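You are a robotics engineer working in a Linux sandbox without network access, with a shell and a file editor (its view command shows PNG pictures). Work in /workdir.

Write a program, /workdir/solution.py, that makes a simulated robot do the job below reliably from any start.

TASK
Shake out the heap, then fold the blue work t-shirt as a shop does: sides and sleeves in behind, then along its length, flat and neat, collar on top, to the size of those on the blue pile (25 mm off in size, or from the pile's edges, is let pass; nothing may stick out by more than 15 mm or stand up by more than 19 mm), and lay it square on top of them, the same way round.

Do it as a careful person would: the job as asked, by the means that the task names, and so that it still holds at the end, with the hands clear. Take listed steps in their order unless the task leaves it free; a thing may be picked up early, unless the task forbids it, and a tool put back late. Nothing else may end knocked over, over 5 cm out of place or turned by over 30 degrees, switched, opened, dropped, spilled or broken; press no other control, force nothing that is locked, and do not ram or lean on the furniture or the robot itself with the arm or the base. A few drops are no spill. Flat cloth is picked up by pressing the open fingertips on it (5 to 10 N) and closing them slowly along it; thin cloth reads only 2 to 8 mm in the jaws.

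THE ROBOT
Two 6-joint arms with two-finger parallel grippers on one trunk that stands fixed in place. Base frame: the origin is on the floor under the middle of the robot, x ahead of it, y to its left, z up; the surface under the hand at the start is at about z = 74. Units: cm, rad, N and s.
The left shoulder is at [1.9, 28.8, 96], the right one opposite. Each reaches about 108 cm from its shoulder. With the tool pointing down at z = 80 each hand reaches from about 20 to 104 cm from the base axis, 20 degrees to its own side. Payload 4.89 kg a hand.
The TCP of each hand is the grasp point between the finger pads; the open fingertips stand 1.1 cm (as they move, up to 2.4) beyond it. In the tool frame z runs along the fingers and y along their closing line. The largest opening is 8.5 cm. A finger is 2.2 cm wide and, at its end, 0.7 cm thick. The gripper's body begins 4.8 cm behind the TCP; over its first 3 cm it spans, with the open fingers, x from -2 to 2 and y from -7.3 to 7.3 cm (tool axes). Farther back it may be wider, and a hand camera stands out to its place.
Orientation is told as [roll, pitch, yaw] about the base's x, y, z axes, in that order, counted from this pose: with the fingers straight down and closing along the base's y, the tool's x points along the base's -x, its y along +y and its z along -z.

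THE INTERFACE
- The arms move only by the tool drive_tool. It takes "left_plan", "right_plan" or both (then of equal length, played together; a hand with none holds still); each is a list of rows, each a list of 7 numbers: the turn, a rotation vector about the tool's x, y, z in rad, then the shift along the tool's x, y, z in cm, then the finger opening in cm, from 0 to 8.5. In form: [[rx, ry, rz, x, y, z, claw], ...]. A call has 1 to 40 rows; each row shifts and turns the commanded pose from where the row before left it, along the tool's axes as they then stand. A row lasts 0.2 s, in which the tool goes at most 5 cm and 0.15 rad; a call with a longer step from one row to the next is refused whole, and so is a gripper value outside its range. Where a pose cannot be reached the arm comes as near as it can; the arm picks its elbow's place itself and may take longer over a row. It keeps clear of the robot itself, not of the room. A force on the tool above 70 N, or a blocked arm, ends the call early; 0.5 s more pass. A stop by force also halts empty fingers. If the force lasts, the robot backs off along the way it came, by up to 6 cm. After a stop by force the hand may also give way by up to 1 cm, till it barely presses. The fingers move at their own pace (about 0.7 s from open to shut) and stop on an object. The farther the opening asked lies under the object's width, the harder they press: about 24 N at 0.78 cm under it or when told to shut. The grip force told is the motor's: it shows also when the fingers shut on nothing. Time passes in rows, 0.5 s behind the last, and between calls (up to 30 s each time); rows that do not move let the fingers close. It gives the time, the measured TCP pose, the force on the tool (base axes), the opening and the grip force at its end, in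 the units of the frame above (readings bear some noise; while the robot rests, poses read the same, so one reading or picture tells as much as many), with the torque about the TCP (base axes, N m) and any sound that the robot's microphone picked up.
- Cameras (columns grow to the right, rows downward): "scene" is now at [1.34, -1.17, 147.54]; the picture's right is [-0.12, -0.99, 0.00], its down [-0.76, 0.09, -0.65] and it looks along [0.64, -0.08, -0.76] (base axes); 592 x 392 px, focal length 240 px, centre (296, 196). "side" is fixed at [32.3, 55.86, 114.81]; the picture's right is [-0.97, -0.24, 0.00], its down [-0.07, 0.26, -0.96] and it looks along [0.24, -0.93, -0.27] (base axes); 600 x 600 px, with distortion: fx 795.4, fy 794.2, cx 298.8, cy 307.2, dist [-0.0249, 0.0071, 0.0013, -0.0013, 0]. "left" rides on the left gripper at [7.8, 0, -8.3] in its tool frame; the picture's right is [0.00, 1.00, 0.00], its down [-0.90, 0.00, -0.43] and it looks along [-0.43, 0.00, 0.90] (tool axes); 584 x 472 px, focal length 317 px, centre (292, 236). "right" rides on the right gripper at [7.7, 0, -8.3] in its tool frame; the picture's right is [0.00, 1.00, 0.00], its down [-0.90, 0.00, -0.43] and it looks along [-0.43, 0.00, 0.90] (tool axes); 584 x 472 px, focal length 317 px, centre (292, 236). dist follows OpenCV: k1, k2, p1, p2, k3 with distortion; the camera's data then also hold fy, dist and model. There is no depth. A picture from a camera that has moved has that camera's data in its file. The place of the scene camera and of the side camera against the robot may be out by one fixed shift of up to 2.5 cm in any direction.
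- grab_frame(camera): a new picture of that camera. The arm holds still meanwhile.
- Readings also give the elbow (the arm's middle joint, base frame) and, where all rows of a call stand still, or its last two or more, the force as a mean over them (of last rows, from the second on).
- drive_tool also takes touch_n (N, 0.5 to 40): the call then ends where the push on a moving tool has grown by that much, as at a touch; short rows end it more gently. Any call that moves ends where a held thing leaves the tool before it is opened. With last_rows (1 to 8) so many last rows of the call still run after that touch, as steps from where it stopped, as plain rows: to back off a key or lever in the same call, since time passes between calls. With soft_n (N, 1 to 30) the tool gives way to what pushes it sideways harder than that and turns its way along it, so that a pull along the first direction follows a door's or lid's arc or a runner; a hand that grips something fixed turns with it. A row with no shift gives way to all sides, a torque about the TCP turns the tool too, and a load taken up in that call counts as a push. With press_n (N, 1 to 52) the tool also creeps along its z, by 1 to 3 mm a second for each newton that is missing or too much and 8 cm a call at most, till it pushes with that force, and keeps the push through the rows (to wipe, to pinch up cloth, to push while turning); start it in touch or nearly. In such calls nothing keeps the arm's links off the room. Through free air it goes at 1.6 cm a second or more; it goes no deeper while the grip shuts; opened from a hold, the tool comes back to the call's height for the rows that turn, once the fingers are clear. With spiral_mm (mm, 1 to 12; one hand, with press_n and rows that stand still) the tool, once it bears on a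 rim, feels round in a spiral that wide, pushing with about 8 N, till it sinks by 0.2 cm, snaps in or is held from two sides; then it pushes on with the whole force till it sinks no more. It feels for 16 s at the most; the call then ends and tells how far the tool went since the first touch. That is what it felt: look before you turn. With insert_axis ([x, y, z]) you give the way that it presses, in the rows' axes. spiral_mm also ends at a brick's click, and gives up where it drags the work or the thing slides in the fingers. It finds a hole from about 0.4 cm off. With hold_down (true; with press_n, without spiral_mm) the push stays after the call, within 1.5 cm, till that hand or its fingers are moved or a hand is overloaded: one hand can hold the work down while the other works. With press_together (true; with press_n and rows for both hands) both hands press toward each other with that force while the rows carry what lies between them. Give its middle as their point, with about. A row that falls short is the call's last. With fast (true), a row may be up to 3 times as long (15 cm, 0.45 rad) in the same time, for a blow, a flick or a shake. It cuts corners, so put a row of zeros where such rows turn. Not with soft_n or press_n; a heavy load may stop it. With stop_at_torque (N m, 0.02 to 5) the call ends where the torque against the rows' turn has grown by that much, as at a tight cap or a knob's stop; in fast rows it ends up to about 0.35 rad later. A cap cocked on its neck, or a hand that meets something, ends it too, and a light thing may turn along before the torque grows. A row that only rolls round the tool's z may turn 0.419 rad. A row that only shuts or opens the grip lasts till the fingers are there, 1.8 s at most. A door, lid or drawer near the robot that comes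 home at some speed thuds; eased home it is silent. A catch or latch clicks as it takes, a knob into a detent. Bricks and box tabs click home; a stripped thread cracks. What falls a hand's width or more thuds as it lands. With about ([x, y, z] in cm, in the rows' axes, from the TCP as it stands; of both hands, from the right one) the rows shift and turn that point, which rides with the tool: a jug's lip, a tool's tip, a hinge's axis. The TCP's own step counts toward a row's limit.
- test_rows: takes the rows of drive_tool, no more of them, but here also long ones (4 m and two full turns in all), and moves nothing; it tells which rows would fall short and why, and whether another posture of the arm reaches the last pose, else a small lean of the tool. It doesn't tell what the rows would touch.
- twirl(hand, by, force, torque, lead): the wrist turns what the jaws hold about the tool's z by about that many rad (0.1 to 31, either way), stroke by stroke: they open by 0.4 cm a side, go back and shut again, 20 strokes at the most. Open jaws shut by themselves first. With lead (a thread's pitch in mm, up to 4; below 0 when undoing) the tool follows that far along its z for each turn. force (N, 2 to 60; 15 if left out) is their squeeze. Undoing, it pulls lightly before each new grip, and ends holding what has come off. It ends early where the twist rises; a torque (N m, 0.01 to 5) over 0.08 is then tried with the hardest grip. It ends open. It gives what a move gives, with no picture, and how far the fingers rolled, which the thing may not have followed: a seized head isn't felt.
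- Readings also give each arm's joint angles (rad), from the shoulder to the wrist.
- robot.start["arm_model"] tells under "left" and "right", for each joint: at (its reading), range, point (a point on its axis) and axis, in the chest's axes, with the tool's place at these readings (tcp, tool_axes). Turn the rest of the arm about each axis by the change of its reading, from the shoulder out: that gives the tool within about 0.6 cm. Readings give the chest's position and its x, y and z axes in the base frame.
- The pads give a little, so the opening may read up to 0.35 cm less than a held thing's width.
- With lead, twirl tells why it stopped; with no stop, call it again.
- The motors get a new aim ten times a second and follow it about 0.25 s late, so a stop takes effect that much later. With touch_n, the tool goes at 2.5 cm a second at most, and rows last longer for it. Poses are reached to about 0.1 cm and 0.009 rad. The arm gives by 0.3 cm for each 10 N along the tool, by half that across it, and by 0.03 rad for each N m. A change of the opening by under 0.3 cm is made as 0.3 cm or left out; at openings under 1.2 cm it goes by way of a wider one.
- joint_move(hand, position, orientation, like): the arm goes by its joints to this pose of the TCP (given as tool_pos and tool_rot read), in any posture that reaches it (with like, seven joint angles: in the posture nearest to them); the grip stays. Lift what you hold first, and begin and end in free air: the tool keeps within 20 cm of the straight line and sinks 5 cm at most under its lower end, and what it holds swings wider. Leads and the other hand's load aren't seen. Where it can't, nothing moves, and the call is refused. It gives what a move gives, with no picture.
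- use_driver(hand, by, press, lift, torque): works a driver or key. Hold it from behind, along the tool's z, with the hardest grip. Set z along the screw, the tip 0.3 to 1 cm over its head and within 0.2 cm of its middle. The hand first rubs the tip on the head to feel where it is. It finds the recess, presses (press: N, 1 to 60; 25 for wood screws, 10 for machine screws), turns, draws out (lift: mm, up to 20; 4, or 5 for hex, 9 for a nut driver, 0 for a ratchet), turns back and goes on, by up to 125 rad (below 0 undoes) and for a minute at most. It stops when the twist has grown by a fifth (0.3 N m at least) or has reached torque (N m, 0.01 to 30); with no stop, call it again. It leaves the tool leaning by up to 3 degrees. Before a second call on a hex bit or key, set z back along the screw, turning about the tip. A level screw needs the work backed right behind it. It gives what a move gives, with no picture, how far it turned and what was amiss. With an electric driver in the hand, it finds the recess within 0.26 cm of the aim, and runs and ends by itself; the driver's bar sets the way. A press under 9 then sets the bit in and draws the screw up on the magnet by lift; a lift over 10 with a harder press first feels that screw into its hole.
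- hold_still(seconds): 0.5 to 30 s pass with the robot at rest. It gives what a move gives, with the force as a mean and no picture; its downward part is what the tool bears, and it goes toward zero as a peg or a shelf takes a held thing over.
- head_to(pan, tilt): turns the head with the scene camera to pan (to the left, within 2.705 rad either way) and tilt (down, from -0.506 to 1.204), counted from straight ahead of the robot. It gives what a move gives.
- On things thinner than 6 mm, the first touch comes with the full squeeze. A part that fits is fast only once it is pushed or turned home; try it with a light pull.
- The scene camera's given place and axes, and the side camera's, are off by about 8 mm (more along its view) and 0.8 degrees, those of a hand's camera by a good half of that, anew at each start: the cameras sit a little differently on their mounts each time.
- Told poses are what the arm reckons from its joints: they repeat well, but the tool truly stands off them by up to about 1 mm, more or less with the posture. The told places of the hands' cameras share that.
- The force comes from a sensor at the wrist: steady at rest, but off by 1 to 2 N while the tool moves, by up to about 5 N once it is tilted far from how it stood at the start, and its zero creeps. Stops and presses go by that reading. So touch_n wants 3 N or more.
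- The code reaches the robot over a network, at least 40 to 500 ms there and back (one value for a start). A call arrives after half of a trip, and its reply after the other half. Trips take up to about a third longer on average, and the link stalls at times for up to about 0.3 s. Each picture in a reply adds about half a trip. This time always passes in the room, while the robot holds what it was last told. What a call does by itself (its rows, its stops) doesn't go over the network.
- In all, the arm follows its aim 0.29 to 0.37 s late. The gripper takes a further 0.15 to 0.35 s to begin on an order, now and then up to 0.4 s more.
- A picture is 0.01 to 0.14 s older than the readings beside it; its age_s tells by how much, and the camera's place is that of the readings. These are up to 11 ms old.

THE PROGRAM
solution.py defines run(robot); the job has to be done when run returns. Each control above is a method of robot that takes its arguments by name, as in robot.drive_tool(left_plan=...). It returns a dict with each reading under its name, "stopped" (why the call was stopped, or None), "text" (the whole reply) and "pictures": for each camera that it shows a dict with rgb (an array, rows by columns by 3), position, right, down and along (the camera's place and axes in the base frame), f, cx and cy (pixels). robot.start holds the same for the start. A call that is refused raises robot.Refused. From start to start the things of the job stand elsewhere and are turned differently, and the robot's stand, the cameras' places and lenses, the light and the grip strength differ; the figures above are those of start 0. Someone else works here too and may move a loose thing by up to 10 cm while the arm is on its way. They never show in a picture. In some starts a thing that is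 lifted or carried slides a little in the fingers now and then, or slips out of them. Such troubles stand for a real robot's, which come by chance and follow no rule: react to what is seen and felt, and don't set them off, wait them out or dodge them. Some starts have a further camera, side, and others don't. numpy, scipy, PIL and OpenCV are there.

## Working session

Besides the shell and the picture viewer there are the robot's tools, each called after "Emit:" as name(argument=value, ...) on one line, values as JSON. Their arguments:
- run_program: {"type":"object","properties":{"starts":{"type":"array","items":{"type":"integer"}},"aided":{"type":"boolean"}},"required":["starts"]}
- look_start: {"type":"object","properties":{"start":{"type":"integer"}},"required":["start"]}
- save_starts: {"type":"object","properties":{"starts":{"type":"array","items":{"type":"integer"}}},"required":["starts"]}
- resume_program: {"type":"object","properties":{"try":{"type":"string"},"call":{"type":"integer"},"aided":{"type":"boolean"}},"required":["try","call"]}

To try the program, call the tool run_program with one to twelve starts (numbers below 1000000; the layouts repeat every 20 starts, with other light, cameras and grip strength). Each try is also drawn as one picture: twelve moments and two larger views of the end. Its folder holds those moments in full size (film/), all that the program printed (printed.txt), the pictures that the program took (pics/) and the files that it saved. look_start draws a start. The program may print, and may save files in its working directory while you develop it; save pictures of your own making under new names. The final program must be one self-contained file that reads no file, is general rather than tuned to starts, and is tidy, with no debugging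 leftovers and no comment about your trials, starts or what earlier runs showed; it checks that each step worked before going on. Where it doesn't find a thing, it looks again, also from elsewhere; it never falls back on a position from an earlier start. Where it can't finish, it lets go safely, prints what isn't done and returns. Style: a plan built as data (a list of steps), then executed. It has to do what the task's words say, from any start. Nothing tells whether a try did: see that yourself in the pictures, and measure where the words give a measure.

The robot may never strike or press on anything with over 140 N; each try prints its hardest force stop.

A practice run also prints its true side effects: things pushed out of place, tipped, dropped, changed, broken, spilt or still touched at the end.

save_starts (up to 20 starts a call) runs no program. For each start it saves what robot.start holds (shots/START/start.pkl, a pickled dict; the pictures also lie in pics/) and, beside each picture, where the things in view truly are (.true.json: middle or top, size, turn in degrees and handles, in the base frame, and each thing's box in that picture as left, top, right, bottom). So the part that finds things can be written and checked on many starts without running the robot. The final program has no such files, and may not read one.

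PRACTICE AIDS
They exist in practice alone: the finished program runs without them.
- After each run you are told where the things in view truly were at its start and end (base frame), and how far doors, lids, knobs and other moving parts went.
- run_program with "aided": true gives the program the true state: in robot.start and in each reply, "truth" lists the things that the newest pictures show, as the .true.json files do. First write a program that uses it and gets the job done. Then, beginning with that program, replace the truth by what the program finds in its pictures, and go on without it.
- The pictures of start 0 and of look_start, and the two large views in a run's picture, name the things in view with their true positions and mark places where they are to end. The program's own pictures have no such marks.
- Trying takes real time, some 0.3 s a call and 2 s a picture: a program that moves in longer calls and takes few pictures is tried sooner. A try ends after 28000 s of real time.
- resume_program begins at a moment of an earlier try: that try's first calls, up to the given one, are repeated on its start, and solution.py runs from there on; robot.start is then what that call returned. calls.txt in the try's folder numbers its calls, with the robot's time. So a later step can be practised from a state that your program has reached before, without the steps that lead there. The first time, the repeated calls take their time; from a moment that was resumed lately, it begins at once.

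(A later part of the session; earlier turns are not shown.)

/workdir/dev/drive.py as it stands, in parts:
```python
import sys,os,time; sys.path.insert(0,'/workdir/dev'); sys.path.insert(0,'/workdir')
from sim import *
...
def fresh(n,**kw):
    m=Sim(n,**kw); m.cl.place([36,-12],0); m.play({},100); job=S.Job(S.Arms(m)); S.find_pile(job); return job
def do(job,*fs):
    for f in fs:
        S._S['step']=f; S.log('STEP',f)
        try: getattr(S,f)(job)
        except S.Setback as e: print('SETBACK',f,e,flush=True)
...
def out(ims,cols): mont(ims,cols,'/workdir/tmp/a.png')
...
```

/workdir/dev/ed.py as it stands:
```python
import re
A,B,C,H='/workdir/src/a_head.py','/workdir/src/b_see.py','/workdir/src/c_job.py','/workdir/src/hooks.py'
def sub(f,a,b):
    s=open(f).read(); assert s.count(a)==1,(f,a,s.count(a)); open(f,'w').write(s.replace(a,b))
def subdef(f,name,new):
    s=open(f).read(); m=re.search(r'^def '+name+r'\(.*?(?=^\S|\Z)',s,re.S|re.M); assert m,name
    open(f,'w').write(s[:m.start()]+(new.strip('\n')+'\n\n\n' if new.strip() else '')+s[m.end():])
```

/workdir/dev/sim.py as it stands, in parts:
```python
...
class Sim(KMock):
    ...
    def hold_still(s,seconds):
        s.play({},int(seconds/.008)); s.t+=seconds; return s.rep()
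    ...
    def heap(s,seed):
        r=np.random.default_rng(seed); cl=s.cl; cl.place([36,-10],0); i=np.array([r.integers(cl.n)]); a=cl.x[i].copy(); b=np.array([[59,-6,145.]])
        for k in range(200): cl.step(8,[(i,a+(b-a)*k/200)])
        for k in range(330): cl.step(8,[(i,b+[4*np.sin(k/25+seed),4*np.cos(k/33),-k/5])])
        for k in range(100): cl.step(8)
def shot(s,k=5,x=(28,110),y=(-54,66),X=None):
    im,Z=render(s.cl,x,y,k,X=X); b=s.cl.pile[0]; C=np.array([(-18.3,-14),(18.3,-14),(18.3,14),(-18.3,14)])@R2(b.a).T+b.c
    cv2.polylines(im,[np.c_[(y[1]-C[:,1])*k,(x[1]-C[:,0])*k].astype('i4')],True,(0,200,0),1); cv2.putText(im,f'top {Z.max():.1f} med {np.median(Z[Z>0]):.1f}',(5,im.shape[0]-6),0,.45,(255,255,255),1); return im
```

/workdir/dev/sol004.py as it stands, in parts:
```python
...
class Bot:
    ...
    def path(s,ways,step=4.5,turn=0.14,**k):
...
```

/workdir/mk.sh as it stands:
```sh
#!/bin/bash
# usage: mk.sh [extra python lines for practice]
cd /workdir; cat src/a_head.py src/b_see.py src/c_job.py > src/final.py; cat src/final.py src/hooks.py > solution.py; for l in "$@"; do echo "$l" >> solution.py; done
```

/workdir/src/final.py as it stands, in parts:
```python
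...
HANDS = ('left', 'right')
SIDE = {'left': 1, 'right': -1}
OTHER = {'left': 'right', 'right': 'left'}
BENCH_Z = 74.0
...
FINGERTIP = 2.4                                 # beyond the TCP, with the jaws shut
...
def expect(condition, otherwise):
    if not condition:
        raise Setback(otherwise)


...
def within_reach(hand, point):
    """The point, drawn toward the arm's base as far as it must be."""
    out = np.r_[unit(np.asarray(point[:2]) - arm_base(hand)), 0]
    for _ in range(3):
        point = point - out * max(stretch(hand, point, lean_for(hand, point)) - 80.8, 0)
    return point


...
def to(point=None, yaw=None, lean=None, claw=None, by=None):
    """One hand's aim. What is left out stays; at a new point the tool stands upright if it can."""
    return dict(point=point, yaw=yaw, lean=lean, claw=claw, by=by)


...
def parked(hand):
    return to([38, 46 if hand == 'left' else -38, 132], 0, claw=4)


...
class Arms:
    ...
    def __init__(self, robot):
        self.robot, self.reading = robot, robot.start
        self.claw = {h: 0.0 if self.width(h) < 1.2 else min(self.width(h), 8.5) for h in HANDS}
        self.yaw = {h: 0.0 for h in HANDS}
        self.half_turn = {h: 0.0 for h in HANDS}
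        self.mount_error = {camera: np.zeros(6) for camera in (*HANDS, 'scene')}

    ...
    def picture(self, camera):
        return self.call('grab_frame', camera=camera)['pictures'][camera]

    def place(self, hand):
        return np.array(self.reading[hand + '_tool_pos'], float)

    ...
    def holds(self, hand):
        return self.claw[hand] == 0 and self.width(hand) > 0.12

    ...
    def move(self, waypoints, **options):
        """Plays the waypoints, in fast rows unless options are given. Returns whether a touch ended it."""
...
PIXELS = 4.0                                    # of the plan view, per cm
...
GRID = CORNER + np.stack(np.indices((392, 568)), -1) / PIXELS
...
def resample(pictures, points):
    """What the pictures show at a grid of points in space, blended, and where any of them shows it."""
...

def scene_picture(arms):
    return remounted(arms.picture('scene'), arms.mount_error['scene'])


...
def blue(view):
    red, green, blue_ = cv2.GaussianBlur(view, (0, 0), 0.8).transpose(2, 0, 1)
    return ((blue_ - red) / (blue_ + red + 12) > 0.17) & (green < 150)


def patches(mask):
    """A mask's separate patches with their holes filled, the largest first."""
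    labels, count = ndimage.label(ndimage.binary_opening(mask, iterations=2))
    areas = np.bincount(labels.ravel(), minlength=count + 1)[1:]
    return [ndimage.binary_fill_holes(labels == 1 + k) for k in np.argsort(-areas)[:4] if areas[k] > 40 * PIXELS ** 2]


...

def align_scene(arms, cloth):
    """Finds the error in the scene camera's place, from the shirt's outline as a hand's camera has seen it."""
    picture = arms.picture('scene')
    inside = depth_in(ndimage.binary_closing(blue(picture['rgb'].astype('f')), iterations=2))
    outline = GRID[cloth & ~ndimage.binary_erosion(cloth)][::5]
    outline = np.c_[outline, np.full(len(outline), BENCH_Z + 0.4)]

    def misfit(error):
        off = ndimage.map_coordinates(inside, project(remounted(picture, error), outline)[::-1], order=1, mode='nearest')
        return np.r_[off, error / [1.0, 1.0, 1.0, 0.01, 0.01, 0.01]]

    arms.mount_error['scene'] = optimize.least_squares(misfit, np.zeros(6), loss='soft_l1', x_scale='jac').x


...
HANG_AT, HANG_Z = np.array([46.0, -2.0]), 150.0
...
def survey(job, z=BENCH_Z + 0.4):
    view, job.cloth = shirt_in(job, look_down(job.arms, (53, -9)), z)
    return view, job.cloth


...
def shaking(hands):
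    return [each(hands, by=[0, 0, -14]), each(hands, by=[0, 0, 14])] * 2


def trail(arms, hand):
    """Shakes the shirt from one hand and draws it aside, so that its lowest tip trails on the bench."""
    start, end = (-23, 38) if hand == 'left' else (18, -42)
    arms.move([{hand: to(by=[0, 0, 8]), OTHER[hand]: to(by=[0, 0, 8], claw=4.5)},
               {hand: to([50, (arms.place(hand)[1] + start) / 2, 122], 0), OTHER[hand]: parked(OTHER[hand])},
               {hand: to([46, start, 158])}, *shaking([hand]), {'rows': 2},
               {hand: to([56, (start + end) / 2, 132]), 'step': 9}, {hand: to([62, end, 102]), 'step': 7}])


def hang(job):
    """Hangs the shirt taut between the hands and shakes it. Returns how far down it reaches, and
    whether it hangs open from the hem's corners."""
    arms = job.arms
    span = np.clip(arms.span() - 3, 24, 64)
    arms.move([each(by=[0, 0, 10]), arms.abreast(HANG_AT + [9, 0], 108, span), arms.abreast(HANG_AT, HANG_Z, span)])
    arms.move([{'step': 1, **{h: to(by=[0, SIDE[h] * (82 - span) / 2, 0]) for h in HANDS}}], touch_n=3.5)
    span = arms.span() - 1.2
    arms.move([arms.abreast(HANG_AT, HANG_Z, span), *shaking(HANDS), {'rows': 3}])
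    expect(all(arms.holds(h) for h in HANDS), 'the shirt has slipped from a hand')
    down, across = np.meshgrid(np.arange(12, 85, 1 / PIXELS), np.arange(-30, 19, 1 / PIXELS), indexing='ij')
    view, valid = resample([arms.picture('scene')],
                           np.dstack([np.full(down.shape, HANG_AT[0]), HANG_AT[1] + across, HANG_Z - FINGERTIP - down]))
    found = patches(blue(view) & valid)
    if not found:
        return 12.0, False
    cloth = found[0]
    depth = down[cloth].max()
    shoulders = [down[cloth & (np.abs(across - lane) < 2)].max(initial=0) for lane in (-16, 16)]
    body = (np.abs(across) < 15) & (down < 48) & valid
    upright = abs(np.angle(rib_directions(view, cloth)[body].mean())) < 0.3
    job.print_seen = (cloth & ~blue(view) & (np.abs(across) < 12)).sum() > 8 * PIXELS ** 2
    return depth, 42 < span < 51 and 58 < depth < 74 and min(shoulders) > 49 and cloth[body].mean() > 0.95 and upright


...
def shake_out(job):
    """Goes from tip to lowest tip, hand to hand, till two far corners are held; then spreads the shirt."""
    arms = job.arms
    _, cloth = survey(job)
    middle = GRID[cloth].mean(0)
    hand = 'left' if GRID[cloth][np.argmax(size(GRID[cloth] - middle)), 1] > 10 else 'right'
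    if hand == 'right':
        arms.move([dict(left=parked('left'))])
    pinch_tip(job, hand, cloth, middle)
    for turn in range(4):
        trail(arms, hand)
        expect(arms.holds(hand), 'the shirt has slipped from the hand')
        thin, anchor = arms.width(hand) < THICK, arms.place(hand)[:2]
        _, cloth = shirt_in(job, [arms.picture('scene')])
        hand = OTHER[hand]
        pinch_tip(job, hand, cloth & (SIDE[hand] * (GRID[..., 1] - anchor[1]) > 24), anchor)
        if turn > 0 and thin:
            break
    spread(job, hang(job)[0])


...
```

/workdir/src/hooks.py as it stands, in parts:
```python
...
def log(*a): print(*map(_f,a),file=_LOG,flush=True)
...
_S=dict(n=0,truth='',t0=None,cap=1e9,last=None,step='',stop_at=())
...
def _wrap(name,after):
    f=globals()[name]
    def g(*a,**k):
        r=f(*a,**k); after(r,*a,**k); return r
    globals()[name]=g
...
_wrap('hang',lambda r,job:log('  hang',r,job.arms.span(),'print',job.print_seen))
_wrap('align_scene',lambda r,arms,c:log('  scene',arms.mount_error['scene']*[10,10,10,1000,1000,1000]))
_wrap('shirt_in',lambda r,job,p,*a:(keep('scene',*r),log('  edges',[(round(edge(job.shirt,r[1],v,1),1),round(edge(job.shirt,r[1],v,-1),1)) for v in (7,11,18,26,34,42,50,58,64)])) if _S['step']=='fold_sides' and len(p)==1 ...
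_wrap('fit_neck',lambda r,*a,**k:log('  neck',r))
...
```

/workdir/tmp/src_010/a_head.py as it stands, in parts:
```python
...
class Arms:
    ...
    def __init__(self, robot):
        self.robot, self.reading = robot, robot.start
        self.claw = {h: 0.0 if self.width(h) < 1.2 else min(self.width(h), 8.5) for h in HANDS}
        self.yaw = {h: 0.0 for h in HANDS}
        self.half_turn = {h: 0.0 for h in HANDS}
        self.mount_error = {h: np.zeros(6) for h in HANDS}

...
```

```bash
cd /workdir; cat runs/011_start4/log.txt | cut -c1-210; diff tmp/src_010/c_job.py src/c_job.py | grep -n '^<' | sed -n 1,140p | cut -c1-190
```

```text
STEP find_pile None
#1 t=82.3 dt=1.3 n=0 r=1 |[52.2,44.1,108.0] w=4.53 F=[0,0,0] |[52.3,-44.1,108.2] w=4.47 F=[-1,-1,0] 
#2 t=83.7 dt=1.4 n=3 r=2 |[58.4,40.1,116.0] w=8.53 F=[0,0,0] |[37.9,-37.8,131.9] w=4.08 F=[0,0,0] 
#3 pic left [77.1,[[50.3,-39.2,74.3],[50.5,9.5,75.0],[96.9,18.1,76.0],[95.3,-46.6,75.7]],[86.4,-16.3,74.6],0.73]
#4 t=86.2 dt=2.5 n=2 r=3 |[62.8,40.0,120.2] w=8.53 F=[1,0,0] |[38.0,-38.0,132.0] w=4.08 F=[0,0,0] 
  neck (F(77.4,49.4,195.5deg,0.0x0.0),0.42)
  collar (F(77.4,49.2,195.5deg,36.1x27.7),0.42) ((14.2,14.0),(14.0,13.9),(13.8,13.6),(13.4,13.3),(13.4,13.3))
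  pile F(77.4,49.2,195.5deg,36.1x27.7) 77.0
#6 t=89.2 dt=3.0 n=4 r=2 |[60.0,44.4,87.4] w=0.0 F=[0,0,0] |[38.0,-38.0,132.0] w=4.08 F=[0,0,0] 
#7 t=93.3 dt=4.1 n=10 r=5 |[60.0,44.4,80.2] w=0.0 F=[0,0,0] |[38.0,-38.0,132.0] w=4.08 F=[0,1,0] stopped in row 9 (left hand): the force on the tool changed by as much as was asked; the c
#8 t=95.1 dt=1.8 n=1 r=5 |[60.0,44.3,90.3] w=4.0 F=[0,0,0] |[38.0,-38.0,132.0] w=4.08 F=[0,0,0] 
#9 t=97.2 dt=2.1 n=3 r=3 |[68.4,44.3,115.9] w=8.53 F=[0,0,0] |[38.0,-38.0,132.0] w=4.08 F=[0,0,0] 
#11 t=98.8 dt=1.6 n=2 r=2 |[64.6,44.3,113.5] w=8.53 F=[0,0,0] |[38.0,-38.0,132.0] w=4.08 F=[0,0,0] 
#13 t=101.6 dt=2.8 n=3 r=3 |[65.0,14.5,113.6] w=8.53 F=[-1,0,0] |[38.0,-38.0,132.0] w=4.08 F=[0,0,0] 
#15 t=104.3 dt=2.7 n=3 r=2 |[67.4,38.3,93.1] w=8.53 F=[0,0,0] |[38.0,-38.0,132.0] w=4.08 F=[0,1,0] 
#17 t=106.6 dt=2.3 n=5 r=2 |[60.4,33.8,91.4] w=8.53 F=[1,0,0] |[38.0,-38.0,132.0] w=4.08 F=[0,0,0] 
#19 t=108.4 dt=1.8 n=3 r=2 |[48.1,23.7,110.4] w=8.53 F=[0,-1,0] |[38.0,-38.0,132.0] w=4.08 F=[0,0,0] 
#21 t=110.6 dt=2.2 n=4 r=2 |[61.3,35.6,111.8] w=8.53 F=[0,-1,0] |[38.1,-38.0,132.0] w=4.08 F=[0,0,0] 
#23 t=112.7 dt=2.1 n=4 r=2 |[61.7,34.0,112.4] w=8.53 F=[0,0,0] |[38.0,-38.0,132.0] w=4.08 F=[0,0,0] 
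  mount [-2.1,3.4,-6.3,-0.2,-0.3,-1.8]
#25 t=115.8 dt=3.1 n=5 r=4 |[63.7,44.4,115.3] w=8.53 F=[-1,0,0] |[37.9,-38.0,132.0] w=4.08 F=[0,0,-1] 
#27 t=117.7 dt=1.9 n=2 r=2 |[68.3,44.4,118.2] w=8.53 F=[0,0,0] |[38.0,-38.0,132.0] w=4.08 F=[0,0,-1] 
  neck (F(77.4,49.3,195.5deg,0.0x0.0),0.45)
  collar (F(77.5,48.9,195.5deg,35.8x27.5),0.45) ((14.0,14.0),(13.9,13.9),(13.6,13.6),(13.3,13.3),(13.3,13.3))
  pile F(77.5,48.9,195.5deg,35.8x27.5) 77.83
STEP take_hem None
#29 t=121.2 dt=3.5 n=5 r=3 |[58.7,-8.9,115.8] w=8.53 F=[-1,0,0] |[38.1,-38.0,132.0] w=4.08 F=[0,0,0] 
#31 t=123.6 dt=2.4 n=2 r=2 |[62.8,-9.1,120.0] w=8.53 F=[1,-1,0] |[38.0,-38.0,132.0] w=4.08 F=[0,1,0] 
  pairs ((2.8,[[51.2,-39.0],[50.8,8.8]]),(2.09,[[101.0,-48.2],[100.2,19.0]]),(2.06,[[96.8,-49.5],[100.2,19.0]]))
  pinch (left,right) (([51.8,7.8],-3.13),([52.1,-37.9],3.15))
#33 t=128.1 dt=4.5 n=15 r=10 |[51.9,7.8,76.9] w=4.0 F=[0,0,0] |[52.2,-37.8,77.0] w=4.05 F=[0,0,0] 
#34 t=135.4 dt=7.3 n=8 r=83 |[51.9,7.8,76.6] w=0.28 F=[-1,-3,7] |[52.2,-37.7,76.6] w=0.45 F=[1,2,7] 
#35 t=138.6 dt=3.2 n=10 r=37 |[46.2,18.7,149.9] w=0.28 F=[0,-1,-1] |[46.3,-23.0,149.6] w=0.25 F=[0,2,-1] 
#36 t=140.8 dt=2.2 n=20 r=13 |[46.2,21.3,149.8] w=0.28 F=[1,-3,0] |[46.3,-25.7,149.7] w=0.25 F=[0,4,-1] stopped in row 4 (left hand): the force on the tool changed by as much as was asked; the c
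#37 t=144.2 dt=3.4 n=12 r=19 |[46.0,20.9,150.0] w=0.28 F=[0,-2,0] |[46.1,-24.8,150.0] w=0.25 F=[1,3,-1] 
#38 pic scene [149.9,[[46.7,-23.5,147.7],[46.3,19.5,149.3],[49.3,24.5,92.6],[43.6,-25.9,93.3]],[48.1,-3.3,83.7],0.1]
  hang (63.75,True) 45.72 print True
STEP lay_face_down None
#39 t=154.3 dt=10.1 n=40 r=70 |[82.9,20.4,92.0] w=3.48 F=[0,0,1] |[98.1,-10.3,77.7] w=0.25 F=[0,1,1] 
#40 t=156.7 dt=2.4 n=7 r=14 |[83.0,20.3,92.0] w=3.48 F=[0,0,0] |[89.3,-31.2,92.0] w=3.55 F=[0,0,0] 
#41 t=159.1 dt=2.4 n=6 r=2 |[58.5,-9.0,116.0] w=8.47 F=[0,0,0] |[38.0,-38.0,131.9] w=4.05 F=[0,0,0] 
#42 pic left [77.1,[[99.3,-8.3,75.1],[98.1,-0.7,75.8],[46.1,20.7,74.1],[50.6,-34.1,76.2]],[36.3,-12.4,74.2],0.76]
#43 t=160.6 dt=1.5 n=2 r=1 |[62.7,-9.0,120.2] w=8.47 F=[1,0,0] |[38.0,-38.0,132.0] w=4.05 F=[0,0,0] 
  neck (F(34.3,-13.0,7.8deg,0.0x0.0),0.17)
SETBACK lay_face_down the shirt lies face up
STEP fold_sides F(34.3,-13.0,7.3deg,68.4x0.0)
#45 t=163.1 dt=2.5 n=6 r=3 |[38.1,45.9,132.1] w=4.0 F=[0,0,0] |[38.0,-37.9,132.0] w=4.05 F=[0,0,0] 
  scene [-1.8,7.6,2.0,-0.1,8.5,-15.7]
#47 t=164.6 dt=1.5 n=1 r=1 |[38.0,46.1,132.1] w=4.0 F=[0,0,0] |[38.0,-37.9,132.0] w=4.05 F=[0,0,0] 
  pinch (right) (([50.5,17.7],0.13))
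#48 t=167.4 dt=2.8 n=10 r=6 |[38.0,46.1,132.1] w=4.0 F=[0,0,0] |[50.5,17.6,77.0] w=3.55 F=[0,1,0] 
#49 t=170.8 dt=3.4 n=8 r=29 |[38.0,46.1,132.1] w=4.0 F=[0,0,0] |[50.5,17.7,76.8] w=0.35 F=[0,-1,6] 
#50 t=173.5 dt=2.7 n=8 r=24 |[38.0,46.1,132.1] w=4.0 F=[0,0,0] |[54.2,-10.4,77.1] w=0.33 F=[2,2,1] 
#51 pic scene [77.5,[[99.3,-8.3,75.1],[97.9,-0.7,75.6],[50.5,-7.2,75.9],[50.6,-34.1,76.3]],[36.2,-13.0,74.2],0.66]
  edges ((12.8,21.2),(13.4,25.7),(14.0,27.0),(14.6,28.2),(15.2,6.0),(15.7,14.1),(15.7,16.1),(14.7,14.0),(13.2,12.7))
#52 t=175.3 dt=1.8 n=1 r=12 |[38.0,46.1,132.1] w=4.0 F=[0,0,0] |[53.0,-11.7,77.2] w=0.33 F=[3,2,1] 
#53 pic scene [77.6,[[99.1,-8.4,74.9],[97.2,0.1,75.6],[49.3,-8.6,75.9],[50.7,-34.2,76.3]],[35.9,-14.0,74.2],0.64]
  edges ((12.0,21.2),(12.4,25.7),(12.8,29.4),(13.4,21.0),(14.1,8.3),(14.9,17.4),(15.3,16.2),(14.7,13.8),(13.7,12.7))
#54 t=178.3 dt=3.0 n=4 r=20 |[38.0,46.1,132.1] w=4.0 F=[0,0,0] |[53.2,-13.8,86.5] w=3.52 F=[2,2,0] 
#55 t=180.5 dt=2.2 n=5 r=5 |[38.0,46.1,132.1] w=4.0 F=[0,0,0] |[38.2,-38.0,132.0] w=4.05 F=[0,1,0] 
  pinch (left) (([54.5,-37.0],0.13))
#56 t=183.9 dt=3.4 n=12 r=8 |[54.1,-37.1,77.3] w=3.52 F=[0,0,1] |[38.2,-38.1,132.0] w=4.05 F=[0,1,0] 
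#57 t=191.6 dt=7.7 n=8 r=68 |[54.3,-37.1,76.9] w=0.45 F=[2,1,8] |[38.2,-38.1,132.1] w=4.05 F=[0,1,0] 
#58 t=194.1 dt=2.5 n=7 r=29 |[51.4,-12.7,77.4] w=0.4 F=[0,-1,4] |[38.2,-38.1,132.0] w=4.05 F=[0,0,0] 
#59 pic scene [77.5,[[98.9,-8.7,74.8],[96.8,0.6,75.6],[49.7,-7.6,76.1],[48.4,-11.0,76.5]],[36.8,-14.5,74.6],0.55]
  edges ((10.9,14.2),(11.6,14.3),(12.5,14.7),(8.6,15.0),(-2.7,15.2),(0.0,15.4),(15.5,15.5),(15.0,14.2),(14.1,12.7))
#60 t=196.1 dt=2.0 n=2 r=18 |[50.2,-10.9,77.3] w=0.4 F=[1,-1,4] |[38.2,-38.1,132.0] w=4.05 F=[0,0,0] 
#61 pic scene [77.4,[[98.2,-9.1,74.8],[96.6,0.3,75.6],[48.9,-5.7,76.0],[47.3,-9.2,76.4]],[35.5,-12.6,74.2],0.55]
  edges ((13.5,12.2),(13.8,12.5),(15.7,12.8),(10.3,13.3),(0.4,14.0),(3.8,14.5),(15.7,14.8),(15.0,13.8),(13.8,12.8))
#62 t=199.9 dt=3.8 n=4 r=41 |[50.0,-9.0,86.6] w=3.52 F=[0,0,0] |[38.2,-38.1,132.0] w=4.05 F=[0,0,0] 
#63 t=201.9 dt=2.0 n=3 r=4 |[58.4,-9.0,116.1] w=8.53 F=[0,0,-1] |[38.0,-38.0,132.0] w=4.05 F=[1,0,0] 
#64 pic left [78.0,[[97.9,-9.4,74.7],[96.6,0.2,75.6],[49.2,-3.7,75.8],[47.8,-6.9,77.0]],[35.7,-10.7,74.2],0.55]
#65 t=203.4 dt=1.5 n=2 r=2 |[62.8,-9.0,120.2] w=8.53 F=[1,-1,0] |[38.0,-38.0,132.0] w=4.05 F=[0,0,0] 
  neck (F(33.5,-10.3,6.3deg,0.0x0.0),0.59)
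  collar (F(33.6,-11.5,6.3deg,66.9x30.2),0.59) ((13.9,11.2),(14.5,12.1),(14.6,12.8),(14.7,13.5),(14.7,14.1),(15.0,15.0),(15.4,15.4),(15.6,15.6),(15.0,15.3),(14.3,14.4))
SETBACK fold_sides the sides have not folded in evenly
STEP fold_length F(33.6,-11.5,6.3deg,66.9x30.2)
  pinch (left,right) (([97.0,7.4],0.12),([99.8,-16.6],0.12))
#67 t=207.2 dt=3.8 n=11 r=12 |[97.1,7.5,77.4] w=4.53 F=[1,0,0] |[99.7,-16.7,77.3] w=4.53 F=[0,1,0] 
#68 t=210.9 dt=3.7 n=8 r=55 |[97.5,7.5,76.9] w=0.35 F=[0,-3,7] |[99.9,-16.6,76.9] w=0.35 F=[-1,3,7] 
#69 t=215.4 dt=4.5 n=16 r=92 |[40.0,2.6,78.1] w=0.35 F=[1,0,0] |[43.0,-23.9,78.2] w=0.33 F=[2,2,0] 
#70 t=218.3 dt=2.9 n=6 r=47 |[39.5,6.5,91.6] w=2.55 F=[0,0,0] |[43.4,-27.9,91.8] w=2.52 F=[0,0,0] 
#71 t=221.6 dt=3.3 n=10 r=5 |[58.6,-9.1,115.9] w=8.53 F=[0,0,-1] |[38.2,-37.9,132.0] w=4.05 F=[0,0,0] 
#72 pic left [79.3,[[44.9,-20.1,75.0],[42.7,5.1,75.7],[48.8,-3.3,75.2],[47.1,-7.0,76.7]],[35.1,-10.0,74.2],0.34]
#73 t=223.1 dt=1.5 n=2 r=2 |[62.8,-9.0,120.2] w=8.53 F=[1,0,0] |[38.0,-37.9,132.0] w=4.05 F=[0,0,-1] 
  neck (F(33.3,-9.0,4.8deg,0.0x0.0),0.68)
  collar (F(33.5,-11.2,4.8deg,36.6x35.2),0.68) ((15.2,11.1),(17.0,15.7),(16.5,16.9),(17.4,17.9),(18.3,17.8))
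SETBACK fold_length the folded shirt is not the size of the pile
STEP lay_on_pile F(33.5,-11.2,4.8deg,36.6x35.2)
#75 t=225.4 dt=2.3 n=5 r=4 |[64.0,44.1,115.4] w=8.53 F=[0,0,0] |[38.0,-38.0,132.0] w=4.05 F=[0,0,0] 
#77 t=227.0 dt=1.6 n=2 r=2 |[68.6,44.1,118.1] w=8.53 F=[0,0,0] |[38.0,-38.0,131.9] w=4.05 F=[0,0,0] 
  neck (F(77.4,49.3,195.0deg,0.0x0.0),0.46)
  collar (F(77.6,48.8,195.0deg,35.8x27.5),0.46) ((14.0,14.0),(13.9,13.9),(13.6,13.6),(13.4,13.1),(13.5,13.2))
  pile F(77.6,48.8,195.0deg,35.8x27.5) 77.83
  pinch (left,right) (([39.7,2.8],-3.06),([41.9,-23.2],3.23))
#79 t=231.4 dt=4.4 n=15 r=13 |[40.0,2.9,76.9] w=6.05 F=[0,0,1] |[42.0,-23.3,77.3] w=6.05 F=[0,0,0] 
#80 t=238.7 dt=7.3 n=8 r=121 |[40.1,2.7,76.8] w=0.75 F=[0,-3,9] |[42.0,-23.2,76.9] w=0.4 F=[-1,3,8] 
#81 t=244.8 dt=6.1 n=26 r=96 |[37.9,51.4,113.4] w=0.65 F=[2,-7,-1] |[45.1,26.8,112.9] w=0.4 F=[0,9,0] 
#82 t=249.0 dt=4.2 n=15 r=79 |[67.6,59.5,81.9] w=0.65 F=[3,-21,0] |[73.9,34.8,81.7] w=0.25 F=[-3,23,2] 
#83 t=252.7 dt=3.7 n=5 r=69 |[63.7,62.9,94.1] w=4.53 F=[0,-1,0] |[72.2,31.4,94.0] w=4.47 F=[1,3,0] 
#84 t=256.1 dt=3.4 n=8 r=7 |[64.0,44.3,115.3] w=8.53 F=[-1,0,-1] |[37.9,-37.9,132.1] w=4.0 F=[0,0,0] 
#85 pic left [84.0,[[67.1,40.3,79.5],[68.2,66.4,75.1],[60.0,53.1,80.9],[29.6,50.5,68.3]],[60.7,54.5,81.1],0.34]
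#86 t=257.7 dt=1.6 n=2 r=2 |[68.4,44.3,118.1] w=8.53 F=[0,0,0] |[38.1,-38.0,132.0] w=4.0 F=[0,1,0] 
#88 t=259.2 dt=1.5 n=2 r=2 |[64.0,44.2,115.3] w=8.53 F=[-1,0,0] |[38.0,-38.0,132.0] w=4.0 F=[0,0,0] 
#90 t=261.7 dt=2.5 n=2 r=3 |[68.5,44.1,118.1] w=8.53 F=[0,0,0] |[38.0,-38.0,132.0] w=4.0 F=[0,0,0] 
#92 t=264.2 dt=2.5 n=6 r=3 |[60.4,15.3,85.0] w=8.53 F=[1,-1,0] |[38.0,-38.0,132.0] w=4.0 F=[0,0,-1] 
#94 t=265.7 dt=1.5 n=2 r=2 |[60.4,15.4,100.0] w=8.53 F=[1,-1,0] |[38.0,-38.0,132.0] w=4.0 F=[0,1,-1] 
#95 t=268.0 dt=2.3 n=7 r=3 |[48.3,29.3,85.3] w=2.0 F=[0,0,0] |[38.0,-38.0,132.0] w=4.0 F=[0,0,0] 
#96 t=271.5 dt=3.5 n=6 r=20 |[48.2,29.3,80.1] w=2.05 F=[0,0,3] |[38.0,-38.0,132.0] w=4.0 F=[0,0,0] stopped in row 6 (left hand): the force on the tool changed by as much as was asked; the c
#97 t=272.7 dt=1.2 n=1 r=9 |[48.3,29.4,89.0] w=2.0 F=[0,0,0] |[38.0,-38.0,132.0] w=4.0 F=[0,0,0] 
#98 pic left [84.0,[[67.1,40.3,79.5],[68.2,66.4,75.1],[60.0,53.1,80.9],[29.6,50.5,68.3]],[60.7,54.4,81.1],0.34]
#99 t=274.4 dt=1.7 n=3 r=2 |[45.4,40.2,85.3] w=2.0 F=[0,0,0] |[38.0,-38.0,132.0] w=4.0 F=[0,0,0] 
#100 t=277.4 dt=3.0 n=6 r=72 |[45.4,40.2,80.9] w=2.0 F=[-1,0,3] |[38.0,-38.0,132.0] w=4.0 F=[0,0,0] stopped in row 6 (left hand): the force on the tool changed by as much as was asked; the c
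#101 t=278.5 dt=1.1 n=1 r=33 |[45.3,40.2,89.7] w=2.0 F=[0,0,0] |[38.0,-38.0,132.0] w=4.0 F=[0,0,0] 
#102 pic left [83.9,[[67.0,40.3,79.5],[68.2,66.4,75.1],[60.0,53.1,80.9],[29.7,50.4,68.2]],[60.7,54.5,81.1],0.34]
#103 t=280.2 dt=1.7 n=3 r=9 |[42.6,50.9,85.3] w=2.0 F=[1,0,0] |[38.0,-38.0,132.0] w=4.0 F=[1,0,0] 
#104 t=283.3 dt=3.1 n=6 r=47 |[42.6,51.0,80.8] w=2.0 F=[-1,0,3] |[38.0,-38.0,132.0] w=4.0 F=[0,1,0] stopped in row 6 (left hand): the force on the tool changed by as much as was asked; the c
#105 t=284.3 dt=1.0 n=1 r=14 |[42.5,50.9,89.7] w=2.0 F=[0,0,0] |[38.0,-38.0,132.0] w=4.0 F=[0,0,0] 
#106 pic left [83.9,[[67.0,40.3,79.5],[68.2,66.4,75.1],[60.0,53.1,80.9],[29.7,50.3,68.1]],[60.6,54.5,81.1],0.34]
#107 t=286.4 dt=2.1 n=4 r=3 |[64.1,44.1,115.2] w=8.53 F=[-1,0,-1] |[38.0,-38.0,132.0] w=4.0 F=[0,0,0] 
#109 t=288.2 dt=1.8 n=2 r=2 |[68.4,44.3,118.1] w=8.53 F=[0,-1,0] |[38.0,-38.0,132.0] w=4.0 F=[0,0,0] 
#111 t=290.6 dt=2.4 n=6 r=3 |[60.3,15.3,85.0] w=8.53 F=[1,-1,1] |[38.0,-38.0,132.0] w=4.0 F=[1,0,0] 
#113 t=293.0 dt=2.4 n=6 r=4 |[38.0,46.1,131.8] w=4.0 F=[0,0,0] |[38.1,-38.0,132.0] w=4.0 F=[0,1,0] 
4:<     view, job.cloth = shirt_in(job, look_down(job.arms, (57, -9)), z)
8:< def tips_at(point, z, lean=(0, 0), **aim):
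9:<     """The aim that puts the shut fingertips at a point."""
10:<     tilt = size(lean)
11:<     return to([*(point - unit(lean) * FINGERTIP * np.sin(tilt)), z + FINGERTIP * np.cos(tilt)], lean=lean, **aim)
12:< 
13:< 
15:<             yaw = radial + np.clip(yaw - radial, -0.6, 0.6)
19:<                       z + 0.4 - 0.75 * (opening / 7) ** 2 * np.cos(tilt) + 1.1 * np.sin(tilt), lean)['point']
23:<     body = cloth[(np.abs(across) < 17) & (down < 54) & valid].mean()
28:<     return depth, 40 < span < 50 and 61 < depth < 74 and body > 0.97 and 54 < min(shoulders) and np.ptp(shoulders) < 6
32:< def turn_in(hand, frame, along, across, crease, lean=0.0):
33:<     """Waypoints that carry a pinched edge over a crease parallel to the middle line, and smooth it down."""
34:<     side, reach = SIDE[hand], across - crease
35:<     outward = side * left_of(heading(frame.angle))
36:< 
37:<     def way(out, up, lean=0.0):
38:<         return {hand: tips_at(frame.at(along, side * (crease + out)), BENCH_Z + up, outward * lean), 'step': 5}
39:< 
40:<     return [way(0.7 * reach, 0.3 * reach + 1), way(0, 0.55 * reach + 0.5, lean / 2), way(-reach, 1.8, lean),
41:<             {hand: to(claw=3)}, {hand: to(by=[*(-3 * outward), 0]), 'rows': 2}, {hand: to(by=[0, 0, 9])}]
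42:< 
43:< 
45:<     def pixel(picture, point):
46:<         ray = point - picture['position']
47:<         return np.array([ray @ picture['right'], ray @ picture['down']]) / (ray @ picture['along']) * picture['f']
48:< 
50:<         errors = [pixel(remounted(p, guess), np.r_[guess[6:], job.pile_z]) - pixel(p, s) for p, s in zip(pictures, spots)]
54:<         pictures += look_down(arms, (57, y))
58:<     """Lays the shirt beside the pile, collar near, and turns the hem's corners in before letting them go."""
59:<     arms, span, half = job.arms, job.arms.span(), job.pile.width / 2 + 0.4
60:<     beside = GRID[job.pile.covers(GRID) & (np.abs(GRID[..., 0] - BENCH_X[0] - 20) < 8)][:, 1].min() - 37
61:<     lane = Frame(np.array([BENCH_X[0] + 67, -4.0]), np.arctan2(-4 - beside, 47))
62:<     waypoints = drag_on(arms, lane, span)
63:<     for hand in HANDS:
64:<         waypoints += turn_in(hand, lane, 1.0, span / 2, half + 0.4)
65:<         waypoints += [{hand: to([*lane.at(-12, SIDE[hand] * 26), BENCH_Z + 18])}]
66:<     arms.move(waypoints)
73:<     end = far_end(lane, cloth, 0, 6) - 2.5
77:<     job.shirt = Frame(neck.origin, angle_of(hem - neck.origin), size(hem - neck.origin) + 2.5)
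109:<     """Carries each sleeve over the back, which takes the whole side with it."""
110:<     arms, shirt, half = job.arms, job.shirt, job.pile.width / 2 + 0.4
111:<     for hand in HANDS:
112:<         along = 3 + max(range(12, 20), key=lambda along: edge(shirt, job.cloth, along, SIDE[hand]))
113:<         across = edge(shirt, job.cloth, along, SIDE[hand]) - 1.4
114:<         arms.move([{OTHER[hand]: parked(OTHER[hand])}])
115:<         pinch(arms, {hand: (shirt.at(along, SIDE[hand] * across), shirt.angle)}, opening=3.5)
116:<         arms.move(turn_in(hand, shirt, along, across, half + 0.9, lean=0.5))
117:<     _, cloth = survey(job, BENCH_Z + 0.9)
118:<     job.shirt, misfit = collar_frame(cloth, shirt.angle)
125:<     """Carries the hem up to the shoulders."""
126:<     arms, shirt, cloth = job.arms, job.shirt, job.cloth
127:<     across = {h: SIDE[h] * (edge(shirt, cloth, shirt.length - 2.5, SIDE[h]) - 1.9) for h in HANDS}
128:<     points = {h: shirt.at(far_end(shirt, cloth, across[h]) - 1.0, across[h]) for h in HANDS}
129:<     pinch_pair(arms, points, shirt.origin, z=BENCH_Z + 0.2, opening=4.5)
130:<     span, start, end = size(points['left'] - points['right']), shirt.length - 1, 6.5
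131:< 
132:<     def way(part, up, spin):
133:<         return arms.abreast(shirt.at(start + (end - start) * part), BENCH_Z + FINGERTIP + up, span, shirt.angle,
134:<                             spin * np.pi, step=6)
135:< 
136:<     outward = {h: to(by=[*(2.5 * SIDE[h] * left_of(heading(shirt.angle))), 0.3]) for h in HANDS}
137:<     arms.move([way(0.06, 5, 0.12), way(0.35, 17, 0.45), way(0.6, 17, 0.65), way(0.92, 4.5, 1), way(1, 1.6, 1),
138:<                each(claw=4.5), {**outward, 'rows': 2}, each(by=[0, 0, 10])])
139:<     _, cloth = survey(job, BENCH_Z + 1.3)
162:<     arms, shirt, along = job.arms, job.shirt, 6.8
166:<                lay(end + drop + 1, drop + 4, step=7), {'rows': 3}])
```

```bash
cd /workdir; cat > tmp/e1.py <<'EOF'
import sys; sys.path.insert(0,'/workdir/dev')
from ed import *
subdef(C,'trail','''
def hanging_view(arms, top):
    """The scene camera's view of the upright plane that the shirt hangs in. Returns it, the shirt's patch,
    and for each pixel how far down from top and how far across it lies (not a number where unseen)."""
    down, across = np.meshgrid(np.arange(12, 88, 1 / PIXELS), np.arange(-30, 19, 1 / PIXELS), indexing='ij')
    view, valid = resample([arms.picture('scene')],
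                           np.dstack([np.full(down.shape, HANG_AT[0]), HANG_AT[1] + across, top - FINGERTIP - down]))
    found = [mask for mask in patches(blue(view) & valid) if down[mask].min() < 24]
    expect(found, 'the shirt does not hang from the hands')
    return view, found[0], np.where(valid, down, np.nan), across


def trail(arms, hand):
    """Shakes the shirt from one hand and lowers it sideways, so that its lowest tip trails on the bench."""
    side, top = SIDE[hand], HANG_Z + 8
    arms.move([{hand: to(by=[0, 0, 8]), OTHER[hand]: to(by=[0, 0, 8], claw=4.5)},
               {hand: to([52, (arms.place(hand)[1] + HANG_AT[1]) / 2, 122], 0), OTHER[hand]: parked(OTHER[hand])},
               {hand: to([*HANG_AT, top])}, *shaking([hand]), {'rows': 3}])
    expect(arms.holds(hand), 'the shirt has slipped from the hand')
    _, cloth, down, _ = hanging_view(arms, top)
    length = np.nanmax(down[cloth])
    start, end, z = -3 - 17 * side, -3 + 24 * side, min(BENCH_Z + length + 7, top)
    arms.move([{hand: to([50, start, z])}, {'rows': 2},
               {hand: to([58, end, max(z - 46, BENCH_Z + 10)], lean=(0, -0.4 * side)), 'step': 7}])
''')
sub(C,'''    down, across = np.meshgrid(np.arange(12, 85, 1 / PIXELS), np.arange(-30, 19, 1 / PIXELS), indexing='ij')
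    view, valid = resample([arms.picture('scene')],
                           np.dstack([np.full(down.shape, HANG_AT[0]), HANG_AT[1] + across, HANG_Z - FINGERTIP - down]))
    found = patches(blue(view) & valid)
    if not found:
        return 12.0, False
    cloth = found[0]
    depth = down[cloth].max()
    shoulders = [down[cloth & (np.abs(across - lane) < 2)].max(initial=0) for lane in (-16, 16)]
    body = (np.abs(across) < 15) & (down < 48) & valid
''','''    view, cloth, down, across = hanging_view(arms, HANG_Z)
    depth = np.nanmax(down[cloth])
    shoulders = [np.nanmax(down[cloth & (np.abs(across - lane) < 2)], initial=0) for lane in (-16, 16)]
    body = (np.abs(across) < 15) & (down < 48)
''')
sub(C,'''        trail(arms, hand)
        expect(arms.holds(hand), 'the shirt has slipped from the hand')
''','''        trail(arms, hand)
''')
sub(C,"(SIDE[hand] * (GRID[..., 1] - anchor[1]) > 24), anchor)","(SIDE[hand] * (GRID[..., 1] - anchor[1]) > 17), anchor)")
sub(C,'''    for _ in range(3):
        view, cloth = survey(job)''','''    for _ in range(4):
        view, cloth = survey(job)''')
sub(H,"_wrap('align_scene',lambda r,arms,c:log('  scene',arms.mount_error['scene']*[10,10,10,1000,1000,1000]))\n","_wrap('hanging_view',lambda r,arms,top:(log('  hangs',float(np.nanmax(r[2][r[1]]))),cv2.imwrite(f\"h{_S['n']:03d}.jpg\",r[0][:,::-1,::-1])))\n")
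subdef(B,'align_scene','')
subdef(B,'scene_picture','')
sub(A,"{camera: np.zeros(6) for camera in (*HANDS, 'scene')}","{h: np.zeros(6) for h in HANDS}")
EOF
python tmp/e1.py; ./mk.sh
cat > tmp/s6.py <<'EOF'
import sys; sys.path.insert(0,'/workdir/dev')
from drive import *
def f(n):
    job=fresh(n,c=1.4,dead=.3); m=job.arms.robot; m.flip=bool(n%2); m.heap(n); ims=[shot(m,2.4)]; t0=m.t
    for name in ('trail','spread'):
        def g(*a,f=getattr(S,name)):
            f(*a); ims.append(shot(m,2.4))
        setattr(S,name,g)
    do(job,'shake_out'); print(n,'shake',m.t-t0,flush=True); do(job,'take_hem'); print(n,'hem',m.t-t0,job.print_seen,flush=True); ims.append(shot(m,2.4))
    return (ims+[ims[0]*0]*10)[:10]
import multiprocessing as mp
with mp.Pool(2,maxtasksperchild=1) as p: R=p.map(f,eval(sys.argv[1]),1)
out([i for r in R for i in r],5)
EOF
time python tmp/s6.py "[0,1,2,3]" 2>&1 | cut -c1-170
```

```text
[ WARN:0@28.286] global loadsave.cpp:1063 imwrite_ Unsupported depth image for selected encoder is fallbacked to CV_8U.
[ WARN:0@28.760] global loadsave.cpp:1063 imwrite_ Unsupported depth image for selected encoder is fallbacked to CV_8U.
   grip right layers 4 [[18, -18], [51, -21], [54, -24], [54, -21], [57, -24], [57, -21], [60, -21]]
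   grip left layers 1 [[18, 30], [18, 33], [21, 30]]
   grip right layers 1 [[66, -24], [66, -21]]
0 shake 62.000000000000014
   grip right layers 4 [[12, -27], [12, -24], [12, -18], [15, -30], [15, -27], [15, -21], [15, -18], [18, -30], [18, -27]]
   grip left layers 2 [[63, 15], [66, 9], [66, 15], [69, 12], [69, 15]]
   grip right layers 2 [[3, -9], [3, -6], [3, -3]]
   grip left layers 1 [[66, 21], [66, 24], [69, 24]]
   grip right layers 2 [[0, -6], [3, -12], [3, -9], [3, -6], [6, -12], [6, -9]]
1 shake 93.4
   grip left layers 2 [[63, 24], [66, 21], [66, 24], [69, 18], [69, 24]]
   grip right layers 1 [[66, -24], [66, -21], [69, -24], [69, -21]]
1 hem 113.19999999999999 True
[ WARN:0@177.807] global loadsave.cpp:1063 imwrite_ Unsupported depth image for selected encoder is fallbacked to CV_8U.
   grip left layers 3 [[15, 30], [15, 33], [18, 30], [18, 33]]
   grip right layers 2 [[15, -33], [18, -33], [69, 9]]
call 75 ['move', 'pinch', 'pinch', 'pinch_pair'] {'right jointstep': (11, 0.71)}
   grip left layers 2 [[15, 30], [15, 33], [18, 33]]
   grip right layers 1 [[66, -21], [69, -24], [69, -21]]
   grip left layers 4 [[15, 30], [15, 33], [18, 30], [18, 33], [21, 33]]
   grip right layers 1 [[15, -33], [18, -33]]
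   grip left layers 1 [[66, 21], [66, 24], [69, 21]]
   grip right layers 1 [[66, -24], [66, -21], [69, -21]]
0 hem 161.6 False
[ WARN:0@230.891] global loadsave.cpp:1063 imwrite_ Unsupported depth image for selected encoder is fallbacked to CV_8U.
   grip right layers 1 [[66, -24], [66, -21], [69, -21]]
   grip left layers 1 [[15, 30], [15, 33]]
   grip right layers 2 [[57, -24], [57, -21], [63, -24]]
3 shake 61.400000000000006
   grip right layers 1 [[66, -24], [66, -21]]
   grip left layers 2 [[0, 9], [3, 3], [3, 9]]
   grip right layers 2 [[66, -24], [66, -21], [66, -18], [69, -18]]
   grip left layers 1 [[0, 9], [3, 6], [3, 9]]
   grip right layers 5 [[60, -15], [63, -24], [63, -21], [63, -18], [63, -15], [66, -24], [66, -21], [69, -21], [69, 9], [69, 12], [69, 21]]
2 shake 94.0
SETBACK take_hem no pair of corners lies open
2 hem 97.0 False
   grip left layers 1 [[0, 6], [0, 9], [3, 6], [3, 9]]
   grip right layers 1 [[15, -36], [15, -33]]
call 70 ['move', 'put_down', 'spread', 'g'] {'right shelf': (1, array([ 79., -37., 127.]))}
   grip left layers 1 [[63, 21], [63, 24]]
   grip right layers 2 [[66, -18], [66, -15], [66, -12], [69, -18], [69, -15]]
call 82 ['move', 'put_down', 'spread', 'g'] {'right shelf': (1, array([ 79., -35., 127.]))}
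   grip left layers 2 [[12, 27], [12, 30], [15, 30], [15, 33]]
   grip right layers 2 [[9, -24], [9, -21], [9, -18]]
call 94 ['move', 'put_down', 'spread', 'g'] {'right shelf': (1, array([ 79., -38., 127.]))}
   grip left layers 1 [[66, 21], [66, 24], [69, 21], [69, 24]]
   grip right layers 2 [[66, -24], [66, -21], [66, -18], [69, -18], [69, -15]]
3 hem 161.99999999999994 True
real	6m22.694s
user	11m20.173s
sys	0m0.591s
```

View /workdir/tmp/a.png

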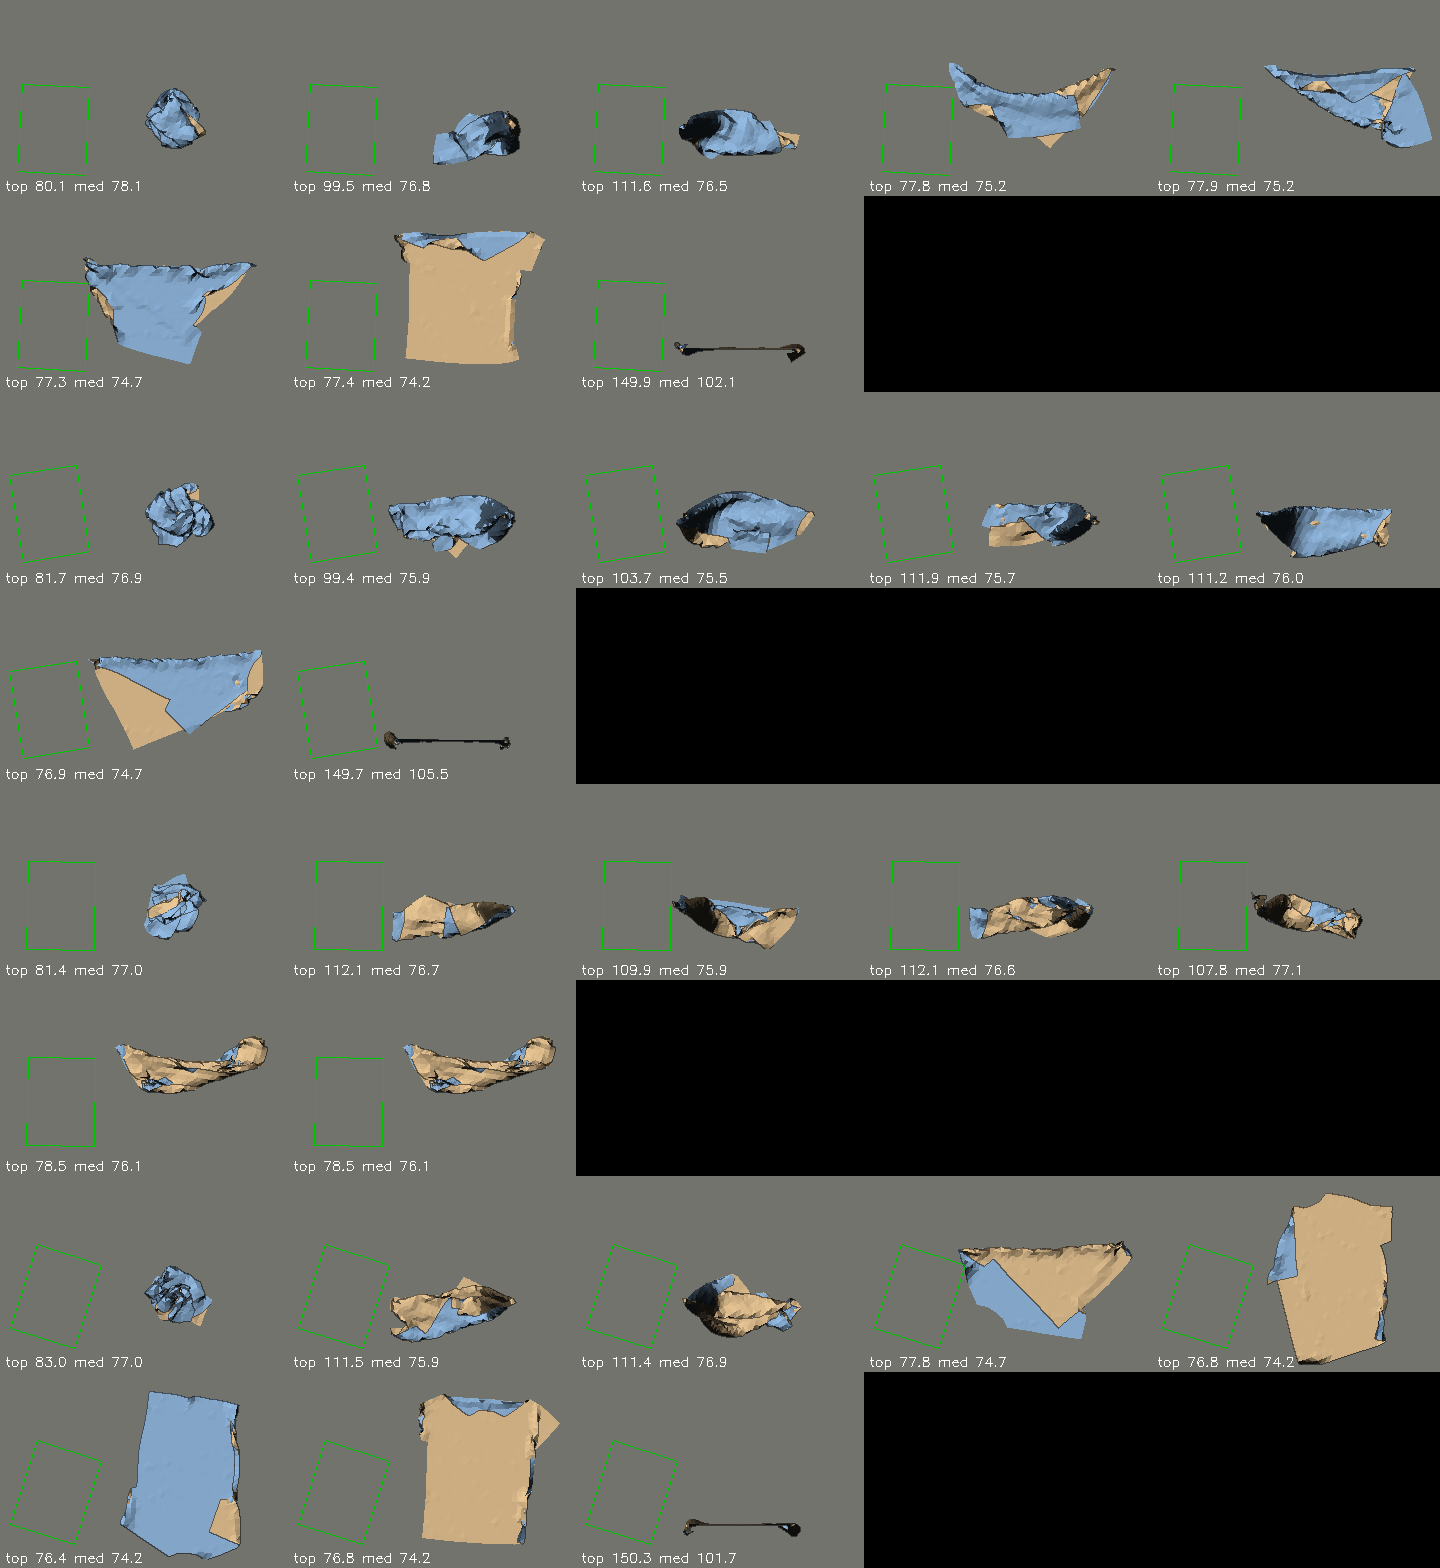

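```bash
cd /workdir; cp solution.py tmp/sol_keep.py; cat > solution.py <<'EOF'
import time
def run(robot):
    print('begin', time.time())
    robot.hold_still(seconds=4)
    print('end', time.time())
EOF
ls runs/011_start4 | head -30; tail -3 runs/011_start4/calls.txt; sed -n 36,46p runs/011_start4/calls.txt | cut -c1-150; sed -n 66,76p runs/011_start4/calls.txt | cut -c1-150
```

```text
calls.txt
film
film.png
log.txt
p003.pkl
p005.pkl
p010.pkl
p012.pkl
p014.pkl
p016.pkl
p018.pkl
p020.pkl
p022.pkl
p024.pkl
p026.pkl
p028.pkl
p030.pkl
p032.pkl
p038.pkl
p042.pkl
p044.pkl
p046.pkl
p051.pkl
p053.pkl
p059.pkl
p061.pkl
p064.pkl
p066.pkl
p072.pkl
p074.pkl
155 290.6 s drive_tool
156 290.8 s grab_frame
157 293.0 s drive_tool
36 89.2 s drive_tool
37 93.3 s drive_tool
38 95.1 s drive_tool
39 97.2 s drive_tool
40 97.4 s grab_frame
41 98.8 s drive_tool
42 99.0 s grab_frame
43 101.6 s drive_tool
44 101.8 s grab_frame
45 104.3 s drive_tool
46 104.5 s grab_frame
66 140.8 s drive_tool
67 144.2 s drive_tool
68 144.4 s grab_frame
69 154.3 s drive_tool
70 156.7 s drive_tool
71 159.1 s drive_tool
72 159.2 s grab_frame
73 160.6 s drive_tool
74 160.8 s grab_frame
75 163.1 s drive_tool
76 163.3 s grab_frame
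```

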